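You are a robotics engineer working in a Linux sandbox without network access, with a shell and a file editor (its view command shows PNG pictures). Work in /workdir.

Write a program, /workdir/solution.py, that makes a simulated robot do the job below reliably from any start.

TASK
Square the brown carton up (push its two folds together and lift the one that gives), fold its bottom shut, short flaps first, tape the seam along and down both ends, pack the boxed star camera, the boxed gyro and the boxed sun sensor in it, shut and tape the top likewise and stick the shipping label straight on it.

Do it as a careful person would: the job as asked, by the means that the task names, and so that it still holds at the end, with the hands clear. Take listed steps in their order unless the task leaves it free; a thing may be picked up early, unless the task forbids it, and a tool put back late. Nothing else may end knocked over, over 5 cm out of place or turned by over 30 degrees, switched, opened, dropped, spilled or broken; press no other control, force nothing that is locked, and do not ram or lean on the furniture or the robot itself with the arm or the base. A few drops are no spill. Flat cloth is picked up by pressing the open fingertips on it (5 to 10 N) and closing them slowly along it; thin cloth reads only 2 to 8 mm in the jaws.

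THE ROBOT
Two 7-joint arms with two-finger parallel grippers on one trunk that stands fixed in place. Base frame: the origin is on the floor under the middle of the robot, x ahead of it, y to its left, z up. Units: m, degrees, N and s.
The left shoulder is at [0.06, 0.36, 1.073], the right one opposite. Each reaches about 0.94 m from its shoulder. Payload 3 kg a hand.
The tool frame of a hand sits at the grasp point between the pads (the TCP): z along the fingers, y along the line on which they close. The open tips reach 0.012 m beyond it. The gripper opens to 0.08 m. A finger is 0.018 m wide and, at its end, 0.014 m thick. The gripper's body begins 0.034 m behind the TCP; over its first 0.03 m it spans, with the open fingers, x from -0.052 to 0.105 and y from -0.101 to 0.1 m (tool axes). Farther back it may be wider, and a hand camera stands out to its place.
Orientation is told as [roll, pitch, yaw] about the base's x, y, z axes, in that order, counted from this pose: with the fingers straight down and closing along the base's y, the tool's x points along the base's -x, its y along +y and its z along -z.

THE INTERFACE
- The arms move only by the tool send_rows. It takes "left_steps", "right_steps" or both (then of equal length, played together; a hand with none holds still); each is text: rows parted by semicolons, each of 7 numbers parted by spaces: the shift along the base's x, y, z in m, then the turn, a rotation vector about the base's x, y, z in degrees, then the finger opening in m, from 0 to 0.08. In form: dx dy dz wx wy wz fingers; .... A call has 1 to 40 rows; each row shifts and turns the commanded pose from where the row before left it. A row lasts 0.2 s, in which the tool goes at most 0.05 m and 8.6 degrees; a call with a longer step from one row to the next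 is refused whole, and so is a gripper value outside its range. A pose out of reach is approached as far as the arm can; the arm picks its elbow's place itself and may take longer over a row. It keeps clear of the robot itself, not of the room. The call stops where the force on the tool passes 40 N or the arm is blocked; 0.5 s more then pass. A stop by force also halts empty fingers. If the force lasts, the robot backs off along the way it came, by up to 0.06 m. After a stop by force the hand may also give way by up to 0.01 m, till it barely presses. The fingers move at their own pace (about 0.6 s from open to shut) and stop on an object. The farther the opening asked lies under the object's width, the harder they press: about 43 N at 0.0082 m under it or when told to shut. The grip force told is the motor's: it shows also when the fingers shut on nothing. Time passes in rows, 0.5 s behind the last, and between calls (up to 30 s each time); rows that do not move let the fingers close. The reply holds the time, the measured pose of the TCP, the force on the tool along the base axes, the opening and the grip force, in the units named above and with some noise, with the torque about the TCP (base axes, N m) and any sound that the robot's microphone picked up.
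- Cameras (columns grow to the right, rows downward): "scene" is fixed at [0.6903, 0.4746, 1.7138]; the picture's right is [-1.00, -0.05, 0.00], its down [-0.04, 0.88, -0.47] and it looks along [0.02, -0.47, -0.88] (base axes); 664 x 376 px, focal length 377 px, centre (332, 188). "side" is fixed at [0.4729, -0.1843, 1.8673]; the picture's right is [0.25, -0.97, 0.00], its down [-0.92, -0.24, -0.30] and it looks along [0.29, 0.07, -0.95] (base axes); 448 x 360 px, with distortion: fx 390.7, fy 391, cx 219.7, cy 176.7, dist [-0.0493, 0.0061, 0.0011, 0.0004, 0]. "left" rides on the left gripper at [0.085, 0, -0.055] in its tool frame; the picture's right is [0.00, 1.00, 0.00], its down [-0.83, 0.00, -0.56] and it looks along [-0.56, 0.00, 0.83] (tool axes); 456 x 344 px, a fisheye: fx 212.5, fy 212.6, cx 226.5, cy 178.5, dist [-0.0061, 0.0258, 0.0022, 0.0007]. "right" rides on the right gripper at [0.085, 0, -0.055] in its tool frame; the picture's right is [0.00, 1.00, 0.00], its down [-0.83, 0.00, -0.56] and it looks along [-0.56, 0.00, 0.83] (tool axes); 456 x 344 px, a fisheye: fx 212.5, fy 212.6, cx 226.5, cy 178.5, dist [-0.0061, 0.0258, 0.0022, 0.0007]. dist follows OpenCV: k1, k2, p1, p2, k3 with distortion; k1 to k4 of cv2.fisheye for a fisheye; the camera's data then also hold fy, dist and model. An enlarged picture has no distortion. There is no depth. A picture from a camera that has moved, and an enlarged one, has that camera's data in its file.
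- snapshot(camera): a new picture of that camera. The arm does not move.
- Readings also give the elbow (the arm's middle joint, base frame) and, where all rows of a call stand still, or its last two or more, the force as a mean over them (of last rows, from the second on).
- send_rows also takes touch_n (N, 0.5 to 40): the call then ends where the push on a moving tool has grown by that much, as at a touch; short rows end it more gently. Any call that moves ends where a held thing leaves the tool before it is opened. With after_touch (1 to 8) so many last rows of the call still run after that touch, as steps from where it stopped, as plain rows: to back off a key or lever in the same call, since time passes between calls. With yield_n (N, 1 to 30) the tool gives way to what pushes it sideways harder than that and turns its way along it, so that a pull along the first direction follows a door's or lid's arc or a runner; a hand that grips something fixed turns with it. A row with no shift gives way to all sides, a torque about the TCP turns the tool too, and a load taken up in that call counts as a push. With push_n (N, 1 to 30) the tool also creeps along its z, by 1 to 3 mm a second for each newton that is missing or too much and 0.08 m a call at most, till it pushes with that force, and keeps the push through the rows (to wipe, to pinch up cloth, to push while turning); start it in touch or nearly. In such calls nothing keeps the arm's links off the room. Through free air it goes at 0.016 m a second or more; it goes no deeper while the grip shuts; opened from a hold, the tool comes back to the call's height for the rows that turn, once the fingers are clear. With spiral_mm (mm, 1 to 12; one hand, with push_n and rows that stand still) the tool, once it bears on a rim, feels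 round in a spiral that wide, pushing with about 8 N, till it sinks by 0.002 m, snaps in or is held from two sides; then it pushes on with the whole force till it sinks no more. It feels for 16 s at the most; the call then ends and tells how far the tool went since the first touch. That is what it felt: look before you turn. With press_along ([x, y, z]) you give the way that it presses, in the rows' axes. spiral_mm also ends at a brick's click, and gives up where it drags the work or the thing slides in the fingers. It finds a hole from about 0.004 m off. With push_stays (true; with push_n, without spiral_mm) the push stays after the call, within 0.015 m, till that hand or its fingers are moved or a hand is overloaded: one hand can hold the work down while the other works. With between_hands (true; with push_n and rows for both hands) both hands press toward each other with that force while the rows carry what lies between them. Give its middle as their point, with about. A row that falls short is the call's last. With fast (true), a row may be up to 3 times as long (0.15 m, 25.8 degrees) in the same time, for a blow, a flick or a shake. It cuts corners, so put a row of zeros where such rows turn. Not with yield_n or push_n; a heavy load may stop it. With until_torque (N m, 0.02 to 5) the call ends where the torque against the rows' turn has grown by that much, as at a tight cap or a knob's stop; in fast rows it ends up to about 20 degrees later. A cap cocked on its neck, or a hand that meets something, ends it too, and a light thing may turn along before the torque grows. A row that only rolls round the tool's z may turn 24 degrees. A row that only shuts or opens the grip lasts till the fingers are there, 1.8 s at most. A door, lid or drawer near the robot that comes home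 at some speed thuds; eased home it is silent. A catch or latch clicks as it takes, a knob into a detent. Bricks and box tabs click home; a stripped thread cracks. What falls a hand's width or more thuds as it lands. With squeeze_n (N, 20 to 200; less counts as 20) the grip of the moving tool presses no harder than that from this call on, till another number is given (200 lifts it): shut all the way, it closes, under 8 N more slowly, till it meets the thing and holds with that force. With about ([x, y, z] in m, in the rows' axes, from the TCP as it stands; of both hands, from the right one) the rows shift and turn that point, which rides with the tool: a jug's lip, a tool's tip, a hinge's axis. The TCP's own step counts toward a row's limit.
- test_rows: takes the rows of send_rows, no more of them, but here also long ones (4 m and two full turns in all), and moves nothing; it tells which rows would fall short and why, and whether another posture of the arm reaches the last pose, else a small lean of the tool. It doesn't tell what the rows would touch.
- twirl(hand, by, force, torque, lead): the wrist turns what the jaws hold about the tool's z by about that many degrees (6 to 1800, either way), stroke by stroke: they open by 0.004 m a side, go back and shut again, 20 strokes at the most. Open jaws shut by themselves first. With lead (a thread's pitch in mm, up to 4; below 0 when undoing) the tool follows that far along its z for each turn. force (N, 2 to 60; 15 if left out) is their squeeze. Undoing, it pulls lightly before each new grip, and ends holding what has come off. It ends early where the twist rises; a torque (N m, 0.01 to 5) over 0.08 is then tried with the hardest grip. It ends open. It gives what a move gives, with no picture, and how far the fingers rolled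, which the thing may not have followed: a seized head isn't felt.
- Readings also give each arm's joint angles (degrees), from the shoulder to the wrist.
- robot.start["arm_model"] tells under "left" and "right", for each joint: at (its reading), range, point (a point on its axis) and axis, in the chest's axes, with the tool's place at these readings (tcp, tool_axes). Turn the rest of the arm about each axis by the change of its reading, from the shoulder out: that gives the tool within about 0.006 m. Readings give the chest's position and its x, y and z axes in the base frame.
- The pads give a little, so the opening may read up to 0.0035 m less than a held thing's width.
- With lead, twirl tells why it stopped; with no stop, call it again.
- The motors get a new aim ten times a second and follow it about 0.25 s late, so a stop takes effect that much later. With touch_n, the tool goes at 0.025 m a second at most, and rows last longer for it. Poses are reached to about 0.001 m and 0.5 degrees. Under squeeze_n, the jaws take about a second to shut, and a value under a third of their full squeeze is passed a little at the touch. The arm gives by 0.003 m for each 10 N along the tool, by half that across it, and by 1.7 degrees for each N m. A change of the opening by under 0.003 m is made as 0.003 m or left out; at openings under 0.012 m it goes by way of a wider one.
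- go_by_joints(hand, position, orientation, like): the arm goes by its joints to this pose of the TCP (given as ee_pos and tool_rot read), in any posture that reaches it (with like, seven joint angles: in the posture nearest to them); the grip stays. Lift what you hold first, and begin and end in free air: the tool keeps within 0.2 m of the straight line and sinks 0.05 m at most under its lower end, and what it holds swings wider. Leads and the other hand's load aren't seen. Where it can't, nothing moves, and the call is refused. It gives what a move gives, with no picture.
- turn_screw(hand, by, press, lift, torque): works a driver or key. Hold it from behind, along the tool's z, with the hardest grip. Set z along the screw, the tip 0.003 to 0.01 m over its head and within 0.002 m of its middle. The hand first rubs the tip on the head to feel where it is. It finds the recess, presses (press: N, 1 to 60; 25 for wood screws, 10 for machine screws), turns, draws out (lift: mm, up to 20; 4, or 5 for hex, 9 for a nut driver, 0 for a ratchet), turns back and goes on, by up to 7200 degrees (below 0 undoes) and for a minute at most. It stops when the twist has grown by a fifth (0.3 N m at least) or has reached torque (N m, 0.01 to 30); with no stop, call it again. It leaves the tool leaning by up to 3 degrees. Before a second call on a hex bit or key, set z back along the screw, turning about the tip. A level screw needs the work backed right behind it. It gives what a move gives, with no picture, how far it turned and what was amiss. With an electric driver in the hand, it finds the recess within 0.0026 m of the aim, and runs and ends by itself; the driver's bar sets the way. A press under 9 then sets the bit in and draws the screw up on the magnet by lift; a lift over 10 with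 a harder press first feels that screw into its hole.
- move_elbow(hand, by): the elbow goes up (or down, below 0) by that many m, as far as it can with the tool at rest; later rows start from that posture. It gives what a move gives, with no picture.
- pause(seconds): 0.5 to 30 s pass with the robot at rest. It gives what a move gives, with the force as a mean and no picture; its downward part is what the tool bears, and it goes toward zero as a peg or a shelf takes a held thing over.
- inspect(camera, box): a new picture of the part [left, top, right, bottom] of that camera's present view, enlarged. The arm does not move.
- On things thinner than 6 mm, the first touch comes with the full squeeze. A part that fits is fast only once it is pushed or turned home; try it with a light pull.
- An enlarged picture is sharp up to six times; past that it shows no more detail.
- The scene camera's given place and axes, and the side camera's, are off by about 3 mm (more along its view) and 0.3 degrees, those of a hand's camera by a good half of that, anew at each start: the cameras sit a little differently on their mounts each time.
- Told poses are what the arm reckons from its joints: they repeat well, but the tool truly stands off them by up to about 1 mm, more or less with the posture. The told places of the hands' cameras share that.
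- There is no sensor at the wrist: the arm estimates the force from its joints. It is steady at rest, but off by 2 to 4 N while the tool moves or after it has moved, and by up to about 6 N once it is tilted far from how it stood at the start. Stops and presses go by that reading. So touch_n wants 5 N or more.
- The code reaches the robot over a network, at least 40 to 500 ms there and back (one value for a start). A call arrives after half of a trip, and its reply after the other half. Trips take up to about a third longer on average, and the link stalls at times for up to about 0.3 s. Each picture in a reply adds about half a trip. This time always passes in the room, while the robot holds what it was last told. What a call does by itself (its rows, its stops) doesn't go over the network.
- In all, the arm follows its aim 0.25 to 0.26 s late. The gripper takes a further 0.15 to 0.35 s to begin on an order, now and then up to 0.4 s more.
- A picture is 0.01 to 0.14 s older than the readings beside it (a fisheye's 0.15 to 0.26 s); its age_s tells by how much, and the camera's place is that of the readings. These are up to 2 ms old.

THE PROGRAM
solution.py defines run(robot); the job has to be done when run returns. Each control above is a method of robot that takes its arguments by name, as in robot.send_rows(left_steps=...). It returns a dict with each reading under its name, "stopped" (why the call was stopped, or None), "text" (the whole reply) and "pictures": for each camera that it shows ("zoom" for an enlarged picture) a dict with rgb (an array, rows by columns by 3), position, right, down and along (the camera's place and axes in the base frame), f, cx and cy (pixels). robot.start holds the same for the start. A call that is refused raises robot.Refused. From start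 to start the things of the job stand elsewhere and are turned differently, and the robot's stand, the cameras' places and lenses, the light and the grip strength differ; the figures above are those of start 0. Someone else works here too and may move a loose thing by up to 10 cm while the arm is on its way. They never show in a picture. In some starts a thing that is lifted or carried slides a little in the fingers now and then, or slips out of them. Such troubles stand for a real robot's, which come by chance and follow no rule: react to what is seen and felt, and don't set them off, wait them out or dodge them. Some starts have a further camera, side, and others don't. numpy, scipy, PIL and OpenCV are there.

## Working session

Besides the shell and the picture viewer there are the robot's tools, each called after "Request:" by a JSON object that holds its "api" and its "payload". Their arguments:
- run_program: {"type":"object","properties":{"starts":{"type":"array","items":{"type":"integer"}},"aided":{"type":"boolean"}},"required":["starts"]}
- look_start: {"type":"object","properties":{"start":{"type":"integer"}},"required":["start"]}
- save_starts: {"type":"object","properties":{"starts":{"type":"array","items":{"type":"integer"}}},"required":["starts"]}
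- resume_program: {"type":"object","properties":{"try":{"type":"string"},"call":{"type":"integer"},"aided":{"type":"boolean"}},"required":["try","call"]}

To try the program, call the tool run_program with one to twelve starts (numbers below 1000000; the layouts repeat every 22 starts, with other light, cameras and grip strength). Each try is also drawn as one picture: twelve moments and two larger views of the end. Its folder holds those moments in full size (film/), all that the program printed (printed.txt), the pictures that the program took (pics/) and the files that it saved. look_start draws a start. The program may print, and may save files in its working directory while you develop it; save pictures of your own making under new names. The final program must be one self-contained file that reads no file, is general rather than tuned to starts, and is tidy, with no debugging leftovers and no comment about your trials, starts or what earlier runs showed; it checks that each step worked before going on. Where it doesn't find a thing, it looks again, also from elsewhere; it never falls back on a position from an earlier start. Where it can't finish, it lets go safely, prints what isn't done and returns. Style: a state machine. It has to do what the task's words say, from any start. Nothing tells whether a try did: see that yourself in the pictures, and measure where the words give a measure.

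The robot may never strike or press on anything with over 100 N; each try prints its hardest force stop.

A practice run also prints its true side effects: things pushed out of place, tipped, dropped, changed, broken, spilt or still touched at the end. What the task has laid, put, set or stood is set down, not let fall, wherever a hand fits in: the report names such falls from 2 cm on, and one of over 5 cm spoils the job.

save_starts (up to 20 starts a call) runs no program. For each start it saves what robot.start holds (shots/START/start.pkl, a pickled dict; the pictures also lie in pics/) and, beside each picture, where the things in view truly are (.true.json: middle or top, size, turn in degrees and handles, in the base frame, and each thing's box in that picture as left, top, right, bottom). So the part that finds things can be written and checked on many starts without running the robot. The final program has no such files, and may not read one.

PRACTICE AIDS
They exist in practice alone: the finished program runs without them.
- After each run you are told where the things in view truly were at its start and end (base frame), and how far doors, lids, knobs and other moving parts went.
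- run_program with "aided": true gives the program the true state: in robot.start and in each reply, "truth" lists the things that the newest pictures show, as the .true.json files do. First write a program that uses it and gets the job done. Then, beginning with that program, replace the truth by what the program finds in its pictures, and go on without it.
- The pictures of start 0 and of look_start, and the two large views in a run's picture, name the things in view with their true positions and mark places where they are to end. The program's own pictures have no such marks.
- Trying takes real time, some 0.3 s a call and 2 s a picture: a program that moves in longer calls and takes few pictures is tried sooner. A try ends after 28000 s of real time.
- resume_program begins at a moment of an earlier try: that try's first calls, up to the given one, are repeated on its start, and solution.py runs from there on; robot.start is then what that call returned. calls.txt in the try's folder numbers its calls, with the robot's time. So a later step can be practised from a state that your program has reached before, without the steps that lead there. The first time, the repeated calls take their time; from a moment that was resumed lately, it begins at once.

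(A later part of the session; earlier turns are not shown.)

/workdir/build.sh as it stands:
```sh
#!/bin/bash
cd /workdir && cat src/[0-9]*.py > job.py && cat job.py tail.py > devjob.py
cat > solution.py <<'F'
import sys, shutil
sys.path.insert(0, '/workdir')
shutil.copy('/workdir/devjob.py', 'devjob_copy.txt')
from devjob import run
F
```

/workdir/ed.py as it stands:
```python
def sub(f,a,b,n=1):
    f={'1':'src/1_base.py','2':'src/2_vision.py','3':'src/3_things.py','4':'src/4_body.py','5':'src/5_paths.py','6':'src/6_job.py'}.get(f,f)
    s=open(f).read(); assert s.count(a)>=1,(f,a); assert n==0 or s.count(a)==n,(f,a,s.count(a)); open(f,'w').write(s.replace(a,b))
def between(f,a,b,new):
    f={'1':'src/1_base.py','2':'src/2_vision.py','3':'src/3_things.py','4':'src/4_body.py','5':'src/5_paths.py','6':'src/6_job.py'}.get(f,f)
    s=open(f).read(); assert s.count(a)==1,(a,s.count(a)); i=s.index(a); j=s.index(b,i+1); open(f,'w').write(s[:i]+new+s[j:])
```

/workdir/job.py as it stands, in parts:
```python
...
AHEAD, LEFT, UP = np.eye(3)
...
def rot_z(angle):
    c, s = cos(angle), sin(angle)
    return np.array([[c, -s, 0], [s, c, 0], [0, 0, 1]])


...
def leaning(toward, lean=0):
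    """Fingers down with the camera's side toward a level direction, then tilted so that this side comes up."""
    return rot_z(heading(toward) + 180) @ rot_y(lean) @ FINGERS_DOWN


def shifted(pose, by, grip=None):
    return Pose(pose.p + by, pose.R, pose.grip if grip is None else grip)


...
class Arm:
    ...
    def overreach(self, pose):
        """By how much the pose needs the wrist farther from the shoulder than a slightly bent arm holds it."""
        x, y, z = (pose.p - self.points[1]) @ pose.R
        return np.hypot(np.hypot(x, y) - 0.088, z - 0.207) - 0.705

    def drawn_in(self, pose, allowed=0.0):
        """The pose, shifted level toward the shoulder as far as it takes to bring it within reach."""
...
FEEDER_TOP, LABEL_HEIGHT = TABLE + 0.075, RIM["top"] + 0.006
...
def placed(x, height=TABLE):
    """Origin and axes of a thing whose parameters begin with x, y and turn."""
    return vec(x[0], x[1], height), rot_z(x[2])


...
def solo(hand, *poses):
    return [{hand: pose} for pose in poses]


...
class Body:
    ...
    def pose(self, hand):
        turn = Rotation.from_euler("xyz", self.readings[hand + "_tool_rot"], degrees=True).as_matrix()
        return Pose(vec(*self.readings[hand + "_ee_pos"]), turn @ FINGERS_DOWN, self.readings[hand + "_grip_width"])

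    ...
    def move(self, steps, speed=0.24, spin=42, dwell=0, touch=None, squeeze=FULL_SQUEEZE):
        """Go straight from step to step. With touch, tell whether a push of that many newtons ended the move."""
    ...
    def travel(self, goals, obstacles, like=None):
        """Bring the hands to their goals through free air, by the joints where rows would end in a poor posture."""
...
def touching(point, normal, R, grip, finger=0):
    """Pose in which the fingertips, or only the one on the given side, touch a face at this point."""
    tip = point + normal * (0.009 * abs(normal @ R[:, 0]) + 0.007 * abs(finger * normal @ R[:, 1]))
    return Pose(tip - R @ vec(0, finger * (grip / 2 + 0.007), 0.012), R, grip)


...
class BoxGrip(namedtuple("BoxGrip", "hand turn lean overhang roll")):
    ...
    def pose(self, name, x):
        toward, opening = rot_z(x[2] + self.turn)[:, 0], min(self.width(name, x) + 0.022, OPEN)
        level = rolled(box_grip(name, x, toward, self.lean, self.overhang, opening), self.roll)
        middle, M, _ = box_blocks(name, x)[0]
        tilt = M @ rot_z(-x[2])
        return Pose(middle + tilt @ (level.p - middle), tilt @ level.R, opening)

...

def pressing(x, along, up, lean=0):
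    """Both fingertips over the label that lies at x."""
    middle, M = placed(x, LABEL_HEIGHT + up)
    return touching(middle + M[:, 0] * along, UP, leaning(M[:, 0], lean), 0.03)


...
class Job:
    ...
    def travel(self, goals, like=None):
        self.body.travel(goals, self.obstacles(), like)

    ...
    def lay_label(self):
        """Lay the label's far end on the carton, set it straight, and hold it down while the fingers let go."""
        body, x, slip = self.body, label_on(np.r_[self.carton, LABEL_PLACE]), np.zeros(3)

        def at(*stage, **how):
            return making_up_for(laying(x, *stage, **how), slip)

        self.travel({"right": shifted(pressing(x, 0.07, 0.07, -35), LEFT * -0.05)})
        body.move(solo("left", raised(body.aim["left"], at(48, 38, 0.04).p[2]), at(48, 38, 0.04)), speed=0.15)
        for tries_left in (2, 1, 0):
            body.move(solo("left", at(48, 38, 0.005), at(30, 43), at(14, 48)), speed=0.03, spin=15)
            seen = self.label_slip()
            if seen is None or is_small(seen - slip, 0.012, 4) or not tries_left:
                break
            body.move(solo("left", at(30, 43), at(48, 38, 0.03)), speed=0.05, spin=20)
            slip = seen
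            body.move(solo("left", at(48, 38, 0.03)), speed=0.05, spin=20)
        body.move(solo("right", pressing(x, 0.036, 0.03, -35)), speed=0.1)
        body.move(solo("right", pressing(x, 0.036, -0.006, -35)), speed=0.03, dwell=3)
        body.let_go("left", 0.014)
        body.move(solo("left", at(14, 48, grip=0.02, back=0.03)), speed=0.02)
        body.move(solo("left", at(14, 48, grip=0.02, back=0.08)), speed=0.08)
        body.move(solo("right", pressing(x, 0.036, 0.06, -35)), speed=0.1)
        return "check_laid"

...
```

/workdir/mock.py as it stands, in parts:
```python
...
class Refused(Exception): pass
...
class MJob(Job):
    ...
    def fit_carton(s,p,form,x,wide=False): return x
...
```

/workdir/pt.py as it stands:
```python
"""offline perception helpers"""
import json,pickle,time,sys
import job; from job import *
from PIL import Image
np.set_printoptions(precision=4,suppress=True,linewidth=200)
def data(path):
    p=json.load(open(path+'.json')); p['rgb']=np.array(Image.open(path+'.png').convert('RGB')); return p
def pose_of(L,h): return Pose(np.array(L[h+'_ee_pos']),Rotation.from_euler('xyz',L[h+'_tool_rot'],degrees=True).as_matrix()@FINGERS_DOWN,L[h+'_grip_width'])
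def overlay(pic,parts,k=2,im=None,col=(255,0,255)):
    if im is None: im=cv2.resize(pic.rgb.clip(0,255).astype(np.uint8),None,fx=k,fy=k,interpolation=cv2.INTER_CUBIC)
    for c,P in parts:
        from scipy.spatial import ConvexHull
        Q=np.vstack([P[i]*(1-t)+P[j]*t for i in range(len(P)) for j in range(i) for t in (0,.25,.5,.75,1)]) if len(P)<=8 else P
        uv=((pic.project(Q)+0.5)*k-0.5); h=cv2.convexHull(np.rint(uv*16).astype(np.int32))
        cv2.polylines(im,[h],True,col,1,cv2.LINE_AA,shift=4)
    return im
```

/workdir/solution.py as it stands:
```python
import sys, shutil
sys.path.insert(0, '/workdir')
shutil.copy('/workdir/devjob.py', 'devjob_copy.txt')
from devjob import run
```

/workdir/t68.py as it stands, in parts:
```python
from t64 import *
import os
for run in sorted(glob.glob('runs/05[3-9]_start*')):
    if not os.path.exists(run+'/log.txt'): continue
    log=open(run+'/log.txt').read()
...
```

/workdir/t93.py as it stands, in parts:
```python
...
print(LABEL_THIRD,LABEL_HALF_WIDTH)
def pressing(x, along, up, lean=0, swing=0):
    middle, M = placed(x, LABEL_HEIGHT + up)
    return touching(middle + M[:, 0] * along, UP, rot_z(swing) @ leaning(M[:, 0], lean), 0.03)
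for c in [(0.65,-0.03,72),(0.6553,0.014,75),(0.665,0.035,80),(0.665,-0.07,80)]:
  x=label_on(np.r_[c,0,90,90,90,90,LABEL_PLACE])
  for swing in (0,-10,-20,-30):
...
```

```bash
cd /workdir && python3 - <<'E'
from ed import *
sub('5','''def pressing(x, along, up, lean=0):
    """Both fingertips over the label that lies at x."""
    middle, M = placed(x, LABEL_HEIGHT + up)
    return touching(middle + M[:, 0] * along, UP, leaning(M[:, 0], lean), 0.03)
''','''def pressing(x, along, up, lean=0, swing=0):
    """Both fingertips over the label that lies at x. A leaning hand reaches farther when swung to its own side."""
    middle, M = placed(x, LABEL_HEIGHT + up)
    return touching(middle + M[:, 0] * along, UP, rot_z(swing) @ leaning(M[:, 0], lean), 0.03)
''')
sub('6','''        self.travel({"right": shifted(pressing(x, 0.07, 0.07, -35), LEFT * -0.05)})
''','''        arm = body.arms["right"]
        swing = next((s for s in (0, -10, -20) if arm.overreach(pressing(x, 0.036, 0.03, -35, s)) < -0.005), -30)
        holding_down = partial(pressing, x, lean=-35, swing=swing)
        self.travel({"right": arm.drawn_in(shifted(holding_down(0.07, 0.07), LEFT * -0.05))})
''')
sub('6','''        body.move(solo("right", pressing(x, 0.036, 0.03, -35)), speed=0.1)
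        body.move(solo("right", pressing(x, 0.036, -0.006, -35)), speed=0.03, dwell=3)
''','''        body.move(solo("right", holding_down(0.036, 0.03)), speed=0.1)
        body.move(solo("right", holding_down(0.036, -0.006)), speed=0.03, dwell=3)
''')
sub('6','body.move(solo("right", pressing(x, 0.036, 0.06, -35)), speed=0.1)','body.move(solo("right", holding_down(0.036, 0.06)), speed=0.1)')
E
./build.sh; cat mall.sh; cat mock.py
```

```text
./build.sh; (python3 mock.py 0 1 2 3 4 5 6 7 8 9 10 > m1.txt 2>&1 &  python3 mock.py 11 12 13 14 15 16 17 18 19 20 21 > m2.txt 2>&1; wait); cat m1.txt m2.txt | cut -c1-330
"""kinematic mock: runs the job with ideal perception, to find bugs and reach problems"""
from pt import *
from q1 import truth_places
import traceback
class Refused(Exception): pass
class Mock:
    Refused=Refused
    def __init__(s,n):
        s.start=pickle.load(open(f'shots/{n}/start.pkl','rb')); s.arm={h:Arm(s.start,h) for h in HANDS}
        s.q={h:np.array(s.start[h+'_joint angles'],float) for h in HANDS}; s.pose={h:pose_of(s.start,h) for h in HANDS}
        s.t=0; s.calls=0; s.joint=0; s.pics=0; s.job=None; s.worst={}; s.wq={}; s.minroom={}
    def reply(s,stopped=None):
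        r=dict(stopped=stopped,text='',t=s.t); s.calls+=1
        for h in HANDS:
            p=s.pose[h]; r[h+'_ee_pos']=list(p.p); r[h+'_tool_rot']=list(Rotation.from_matrix(p.R@FINGERS_DOWN).as_euler('xyz',degrees=True))
            r[h+'_grip_width']=p.grip; r[h+'_joint angles']=list(s.q[h]); r[h+'_force']=[0,15*SIDE[h],0]
        return r
    def send_rows(s,touch_n=None,**k):
        n=0
        for h in HANDS:
            if h+'_steps' not in k: continue
            rows=[list(map(float,r.split())) for r in k[h+'_steps'].split(';')]; n=len(rows); assert n<=40
            P=[]
            for r in rows:
                assert np.linalg.norm(r[:3])<=0.05 and np.linalg.norm(r[3:6])<=8.6 and 0<=r[6]<=0.08,r
                p=s.pose[h]; s.pose[h]=Pose(p.p+r[:3],Rotation.from_rotvec(r[3:6],degrees=True).as_matrix()@p.R,r[6]); P.append(s.pose[h])
                q=s.arm[h].inverse(s.pose[h],s.q[h],ease=1)
                if q is None: print('   !! short',s.job.state,h,s.pose[h].p,s.q[h].round()); q=s.arm[h].posture(s.pose[h]); q=s.q[h] if q is None else q
                s.q[h]=q; key=(s.job.state,h); st=s.arm[h].strain(q)
                if st>s.worst.get(key,0): s.worst[key]=st; s.wq[key]=q.round().astype(int).tolist()
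            j=s.job; B=j.blocks(*[n for n in j.places if not(np.linalg.norm(j.places[n][:2]-s.pose[h].p[:2])<0.06)])
            c=clearance(j.body.swept(h,P[::2]),B)
            if VERB and c<0.005 and j.state!='take_label': print('   close',j.state,h,round(c,3),P[0].p,P[-1].p,[n for n in j.places if clearance(j.body.swept(h,P[::2]),j.blocks(n))<0.005])
            s.minroom[j.state]=min(s.minroom.get(j.state,1),c)
        s.t+=n*0.2+0.9
        if touch_n and touch_n<10:
            return s.reply('the force changed by as much as was asked')
        return s.reply()
    def pause(s,seconds): s.t+=seconds; return s.reply()
    def go_by_joints(s,hand,position,orientation,like):
        p=Pose(np.array(position),Rotation.from_euler('xyz',orientation,degrees=True).as_matrix()@FINGERS_DOWN,s.pose[hand].grip)
        q=s.arm[hand].inverse(p,like,ease=0)
        if q is None: raise Refused('joints')
        path=np.array([s.arm[hand].forward(a)[0] for a in np.linspace(s.q[hand],q,20)]); d=path[-1]-path[0]; u=((path-path[0])@d/(d@d+1e-9)).clip(0,1)
        dev=np.linalg.norm(path-path[0]-np.outer(u,d),axis=1).max(); sink=min(path[0,2],path[-1,2])-path[:,2].min()
        if dev>0.15 or sink>0.035: print('   joints?',s.job.state,hand,s.q[hand].round(),'->',q.round(),round(dev,3),round(sink,3),'low',path[:,2].min().round(3))
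        if VERB: print('   joints',s.job.state,hand,s.q[hand].round(),'->',q.round())
        s.q[hand]=q; s.pose[hand]=p; s.t+=4; s.joint+=1; return s.reply()
class MJob(Job):
    def gun_slip(s): s.body.robot.pics+=1; return np.zeros(3)
    def search(s,*names):
        s.look_from({hand: Pose(place, FINGERS_DOWN, OPEN) for hand, place in SURVEY_PLACES[0].items()})
        s.places.update(s.P); s.carton=s.C; return [None,None]
    def still_there(s,n,p): return True
    def fit_carton(s,p,form,x,wide=False): return x
    def see_packed(s,n,p): return None
    def take(s,name,hand,way,pose,width):
        b=s.body; op=b.pose; b.pose=lambda h: op(h)._replace(grip=width); Job.take(s,name,hand,way,pose,width); del b.pose
        s.log.append(f'{name[:4]}:{hand[0]}{round(np.degrees(np.arcsin(pose.R[2,0])))}'+('L' if width>0.072 else '')+('R' if abs(way[-1].R[2,1])>0.1 else ''))
    def put_on_table(s,x,pose): s.log.append('(%.2f %.2f %d)'%tuple(x[:3])); Job.put_on_table(s,x,pose)
    def label_slip(s): return np.zeros(3)
    def check_laid(s): s.see_carton(("labelled", np.r_[s.carton[:8], LABEL_PLACE])); return "press_label"
def look(s,*h): s.robot.pics+=len(h); return [None]*len(h)
job.Outline=lambda *a: None
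job.lies_at=lambda *a: True
EDGE={0:(.54,.66),5:(.54,.66),14:(.54,.66),19:(.54,.66),4:(.59,.61),17:(.44,.76)}
job.table_reach=lambda p,side,h: EDGE.get(n,(.64,.56))[0 if side>0 else 1]
job.fit=lambda p,shape,g,*a: Fit(np.array(g[0],float),1,1)
job.taped_shares=lambda *a: [1,1,1]
Body.look=look
VERB=len(sys.argv)==2
LEAF={0:(1.077,-.098,-11),1:(1.03,-.025,6),2:(1.01,.065,-16),3:(1.009,.11,-5),4:(1.038,.091,-11),5:(1.026,.047,-17),6:(1.087,.038,-2),7:(1.044,.109,0),8:(1.069,-.045,1),9:(1.003,-.006,-5),10:(1.091,.058,4),11:(1.09,.04,-1),12:(1.03,.08,-2),16:(1.066,-.049,-10),18:(1.057,.053,-8),20:(1.1,.027,-8),21:(1.096,-.034,1)}
for n in map(int,sys.argv[1:]):
    r=Mock(n); j=MJob(r); r.job=j; j.P=truth_places(n); j.C=j.P.pop('lying'); j.log=[]
    j.P['tape gun']=j.P.pop('gun'); j.P['label feeder']=j.P.pop('feeder'); j.P['leaflet']=vec(*LEAF.get(n,(1.1,0,0)))
    t0=time.time()
    while j.state!='done':
        st=j.state; t1=time.time(); j.step()
        if VERB: print(st,round(r.t),'cpu',round(time.time()-t1,1),{h[0]:(round(float(r.worst.get((st,h),0)),1),r.wq.get((st,h)) if r.worst.get((st,h),0)>4 else '') for h in HANDS},round(r.minroom.get(st,1),3))
    print(n,'last',st,'y',round(j.work_y,2),round(j.tape_y,2),round(j.upend_y,2),'t',round(r.t),'cpu',round(time.time()-t0),' '.join(j.log),{k:round(v*1000) for k,v in r.minroom.items() if v<0.008})
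```

```bash
cd /workdir && python3 - <<'E'
s=open('mock.py').read()
s=s.replace("    def fit_carton(s,p,form,x,wide=False): return x\n","""    def fit_carton(s,p,form,x,wide=False):
        if JIT and form!='flat' and s.state!='square_up':
            x=np.array(x,float); a=RNG.uniform(0,6.28); big=s.state in('check_tape','check_tipped','check_squared','fold_long_flaps')
            if big or 'turn_for' in s.state: x[:3]+=(np.cos(a)*(0.022 if big else 0.014),np.sin(a)*(0.022 if big else 0.014),RNG.choice([-1,1])*(7 if big else 3.8))
        return x
""")
s=s.replace("class Refused(","import os\nJIT=int(os.environ.get('JIT',0)); RNG=np.random.default_rng(JIT*100+int(sys.argv[1]))\nclass Refused(")
s=s.replace("print('   !! short',s.job.state,h,s.pose[h].p,s.q[h].round())","print('   !! short',s.job.state,h,s.pose[h].p,s.q[h].round(),round(s.arm[h].overreach(s.pose[h]),3),s.job.carton[:3])")
open('mock.py','w').write(s)
E
nproc; JIT=1 bash mall.sh | grep -v "joints?" | cut -c1-170 | head -70
```

```text
2
0 last finish y 0.02 -0.03 0.02 t 737 cpu 8 gyro:l0 (0.62 0.39 0) sun :l0 (0.74 0.50 270) tape:r0 (0.77 -0.36 0) tape:r0 (0.77 -0.36 0) gyro:l28 sun :l28 star:r12 tape:r0
1 last finish y 0.02 0.0 0.02 t 697 cpu 7 tape:r0 (0.80 -0.32 0) tape:r0 (0.80 -0.32 0) gyro:l28 sun :l28 star:r12 tape:r0 (0.70 -0.21 4) {'take_label': 2}
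2 last finish y 0.02 -0.03 0.02 t 719 cpu 7 star:r-10 (0.70 -0.52 45) tape:r0 (0.80 -0.32 0) tape:r0 (0.80 -0.32 0) gyro:l28 sun :l28 star:r12 tape:r0 (0.76 -0.26 8) {'ta
3 last finish y 0.02 0.0 0.02 t 727 cpu 7 star:r0 (0.66 -0.44 225) tape:r0 (0.80 -0.32 0) tape:r0 (0.80 -0.32 0) gyro:l28 sun :l28 star:r12 tape:r0 (0.81 -0.23 2) {'take_
4 last finish y 0.02 -0.03 0.02 t 731 cpu 7 gyro:l0R (0.58 0.54 135) tape:r0 (0.71 -0.35 0) tape:r0 (0.71 -0.35 0) gyro:l28 sun :l28 star:r12 tape:r0 (0.71 -0.31 8) {'tak
5 last finish y 0.02 -0.03 0.02 t 741 cpu 8 gyro:l0R (0.58 0.36 180) sun :l10 (0.58 0.50 225) tape:r0 (0.80 -0.36 0) tape:r0 (0.80 -0.36 0) gyro:l28 sun :l28 star:r12 tap
6 last finish y 0.02 -0.02 0.02 t 746 cpu 7 sun :l40 (0.62 0.48 45) tape:r0 (0.80 -0.45 5) tape:r0 (0.80 -0.45 5) gyro:l28 sun :l28 star:r12 tape:r0 (0.75 -0.25 5) {'take
7 last finish y 0.02 -0.03 0.02 t 729 cpu 8 gyro:l-10L (0.70 0.45 225) tape:r0 (0.80 -0.32 0) tape:r0 (0.80 -0.32 0) gyro:l28 sun :l28 star:r12 tape:r0 (0.80 -0.24 27) {'
8 last finish y 0.02 -0.03 0.02 t 716 cpu 8 sun :l0 (0.74 0.55 0) tape:r0 (0.80 -0.32 0) tape:r0 (0.80 -0.32 0) gyro:l28 sun :l28 star:r12 tape:r0 (0.74 -0.25 16) {'take_
9 last finish y 0.02 0.01 0.02 t 771 cpu 9 gyro:l0 (0.62 0.38 45) sun :l-20 (0.66 0.52 180) tape:r0 (0.80 -0.49 0) star:r0 (0.58 -0.41 0) tape:r0 (0.80 -0.49 0) gyro:l28 
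10 last finish y 0.02 0.01 0.02 t 724 cpu 7 star:r0 (0.70 -0.52 45) tape:r0 (0.80 -0.32 0) tape:r0 (0.80 -0.32 0) gyro:l28 sun :l28 star:r12 tape:r0 (0.78 -0.21 5) {'squa
11 last finish y 0.02 -0.02 0.02 t 742 cpu 8 gyro:l0R (0.62 0.38 315) sun :l40 (0.74 0.59 0) tape:r0 (0.80 -0.32 0) tape:r0 (0.80 -0.32 0) gyro:l28 sun :l28 star:r12 tape
12 last finish y 0.02 -0.03 0.02 t 728 cpu 8 gyro:l0 (0.70 0.38 270) tape:r0 (0.80 -0.32 0) tape:r0 (0.80 -0.32 0) gyro:l28 sun :l28 star:r12 tape:r0 (0.73 -0.26 5) {'tak
13 last finish y 0.02 -0.03 0.02 t 732 cpu 8 gyro:l0R (0.70 0.45 315) sun :l0 (0.58 0.38 225) tape:r0 (0.80 -0.32 0) tape:r0 (0.80 -0.32 0) gyro:l28 sun :l28 star:r12 tap
14 last finish y -0.05 -0.03 -0.05 t 744 cpu 8 gyro:l-10 (0.58 0.29 180) sun :r-20 (0.58 -0.45 180) tape:r0 (0.80 -0.38 -10) tape:r0 (0.80 -0.38 -10) gyro:l28 sun :r28 st
15 last finish y 0.02 -0.03 0.02 t 714 cpu 8 gyro:l0 (0.62 0.38 135) sun :l20 (0.70 0.52 180) tape:r0 (0.84 -0.34 -12) gyro:l28 sun :l28 star:r12 tape:r0 (0.84 -0.34 -12)
16 last finish y 0.02 -0.01 0.02 t 743 cpu 8 gyro:l0 (0.70 0.48 0) star:r0 (0.70 -0.52 225) tape:r0 (0.80 -0.32 0) tape:r0 (0.80 -0.32 0) gyro:l28 sun :l28 star:r12 tape:
17 last finish y 0.02 -0.03 0.02 t 756 cpu 8 gyro:r40L (0.58 -0.45 45) sun :l0 (0.74 0.36 270) tape:r0 (0.87 -0.46 -10) gyro:r28 sun :l28 star:r12 tape:r0 (0.87 -0.46 -10
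18 last finish y 0.02 -0.03 0.02 t 718 cpu 7 star:r0 (0.70 -0.52 315) tape:r0 (0.80 -0.32 0) tape:r0 (0.80 -0.32 0) gyro:l28 sun :l28 star:r12 tape:r0 (0.74 -0.27 4) {'ta
19 last finish y 0.02 -0.03 0.02 t 758 cpu 9 gyro:l0 (0.70 0.39 0) sun :l0R (0.58 0.50 90) star:r-30 (0.78 -0.59 0) tape:r0 (0.77 -0.38 -4) tape:r0 (0.77 -0.38 -4) gyro:l
20 last finish y 0.02 0.01 0.02 t 731 cpu 7 gyro:l40 (0.58 0.59 135) tape:r0 (0.80 -0.32 0) tape:r0 (0.80 -0.32 0) gyro:l28 sun :l28 star:r12 tape:r0 (0.77 -0.21 12) {'ta
21 last finish y 0.02 -0.02 0.02 t 733 cpu 7 sun :l40 (0.78 0.59 135) tape:r0 (0.80 -0.32 0) tape:r0 (0.80 -0.32 0) gyro:l28 sun :l28 star:r12 tape:r0 (0.80 -0.23 20) {'t
```

```bash
cd /workdir && for k in 2 3 4; do JIT=$k bash mall.sh | grep -v "joints?" | grep -v "^[0-9]* last finish" | cut -c1-170 | head -20; grep -c "last finish" m1.txt m2.txt; done
```

```text
m1.txt:11
m2.txt:11
m1.txt:11
m2.txt:11
   !! short tape right [ 0.3552 -0.0898  0.9832] [ -6. -11.  37. 169. 141.  79. -18.] -0.517 [ 0.6255 -0.0445 68.8   ]
m1.txt:11
m2.txt:11
```

```bash
cd /workdir && cat cfg.py && ./build.sh && awk 'length>120' job.py && python3 -m pyflakes job.py 2>/dev/null
```

```text
RESUME=None
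WATCH=('square_up','tip_over','fold_','spread','drag','tape','label','pack','push_gyro','set_down','take','_gun','tumble','draw','line_up')
def hook(job): return False
```

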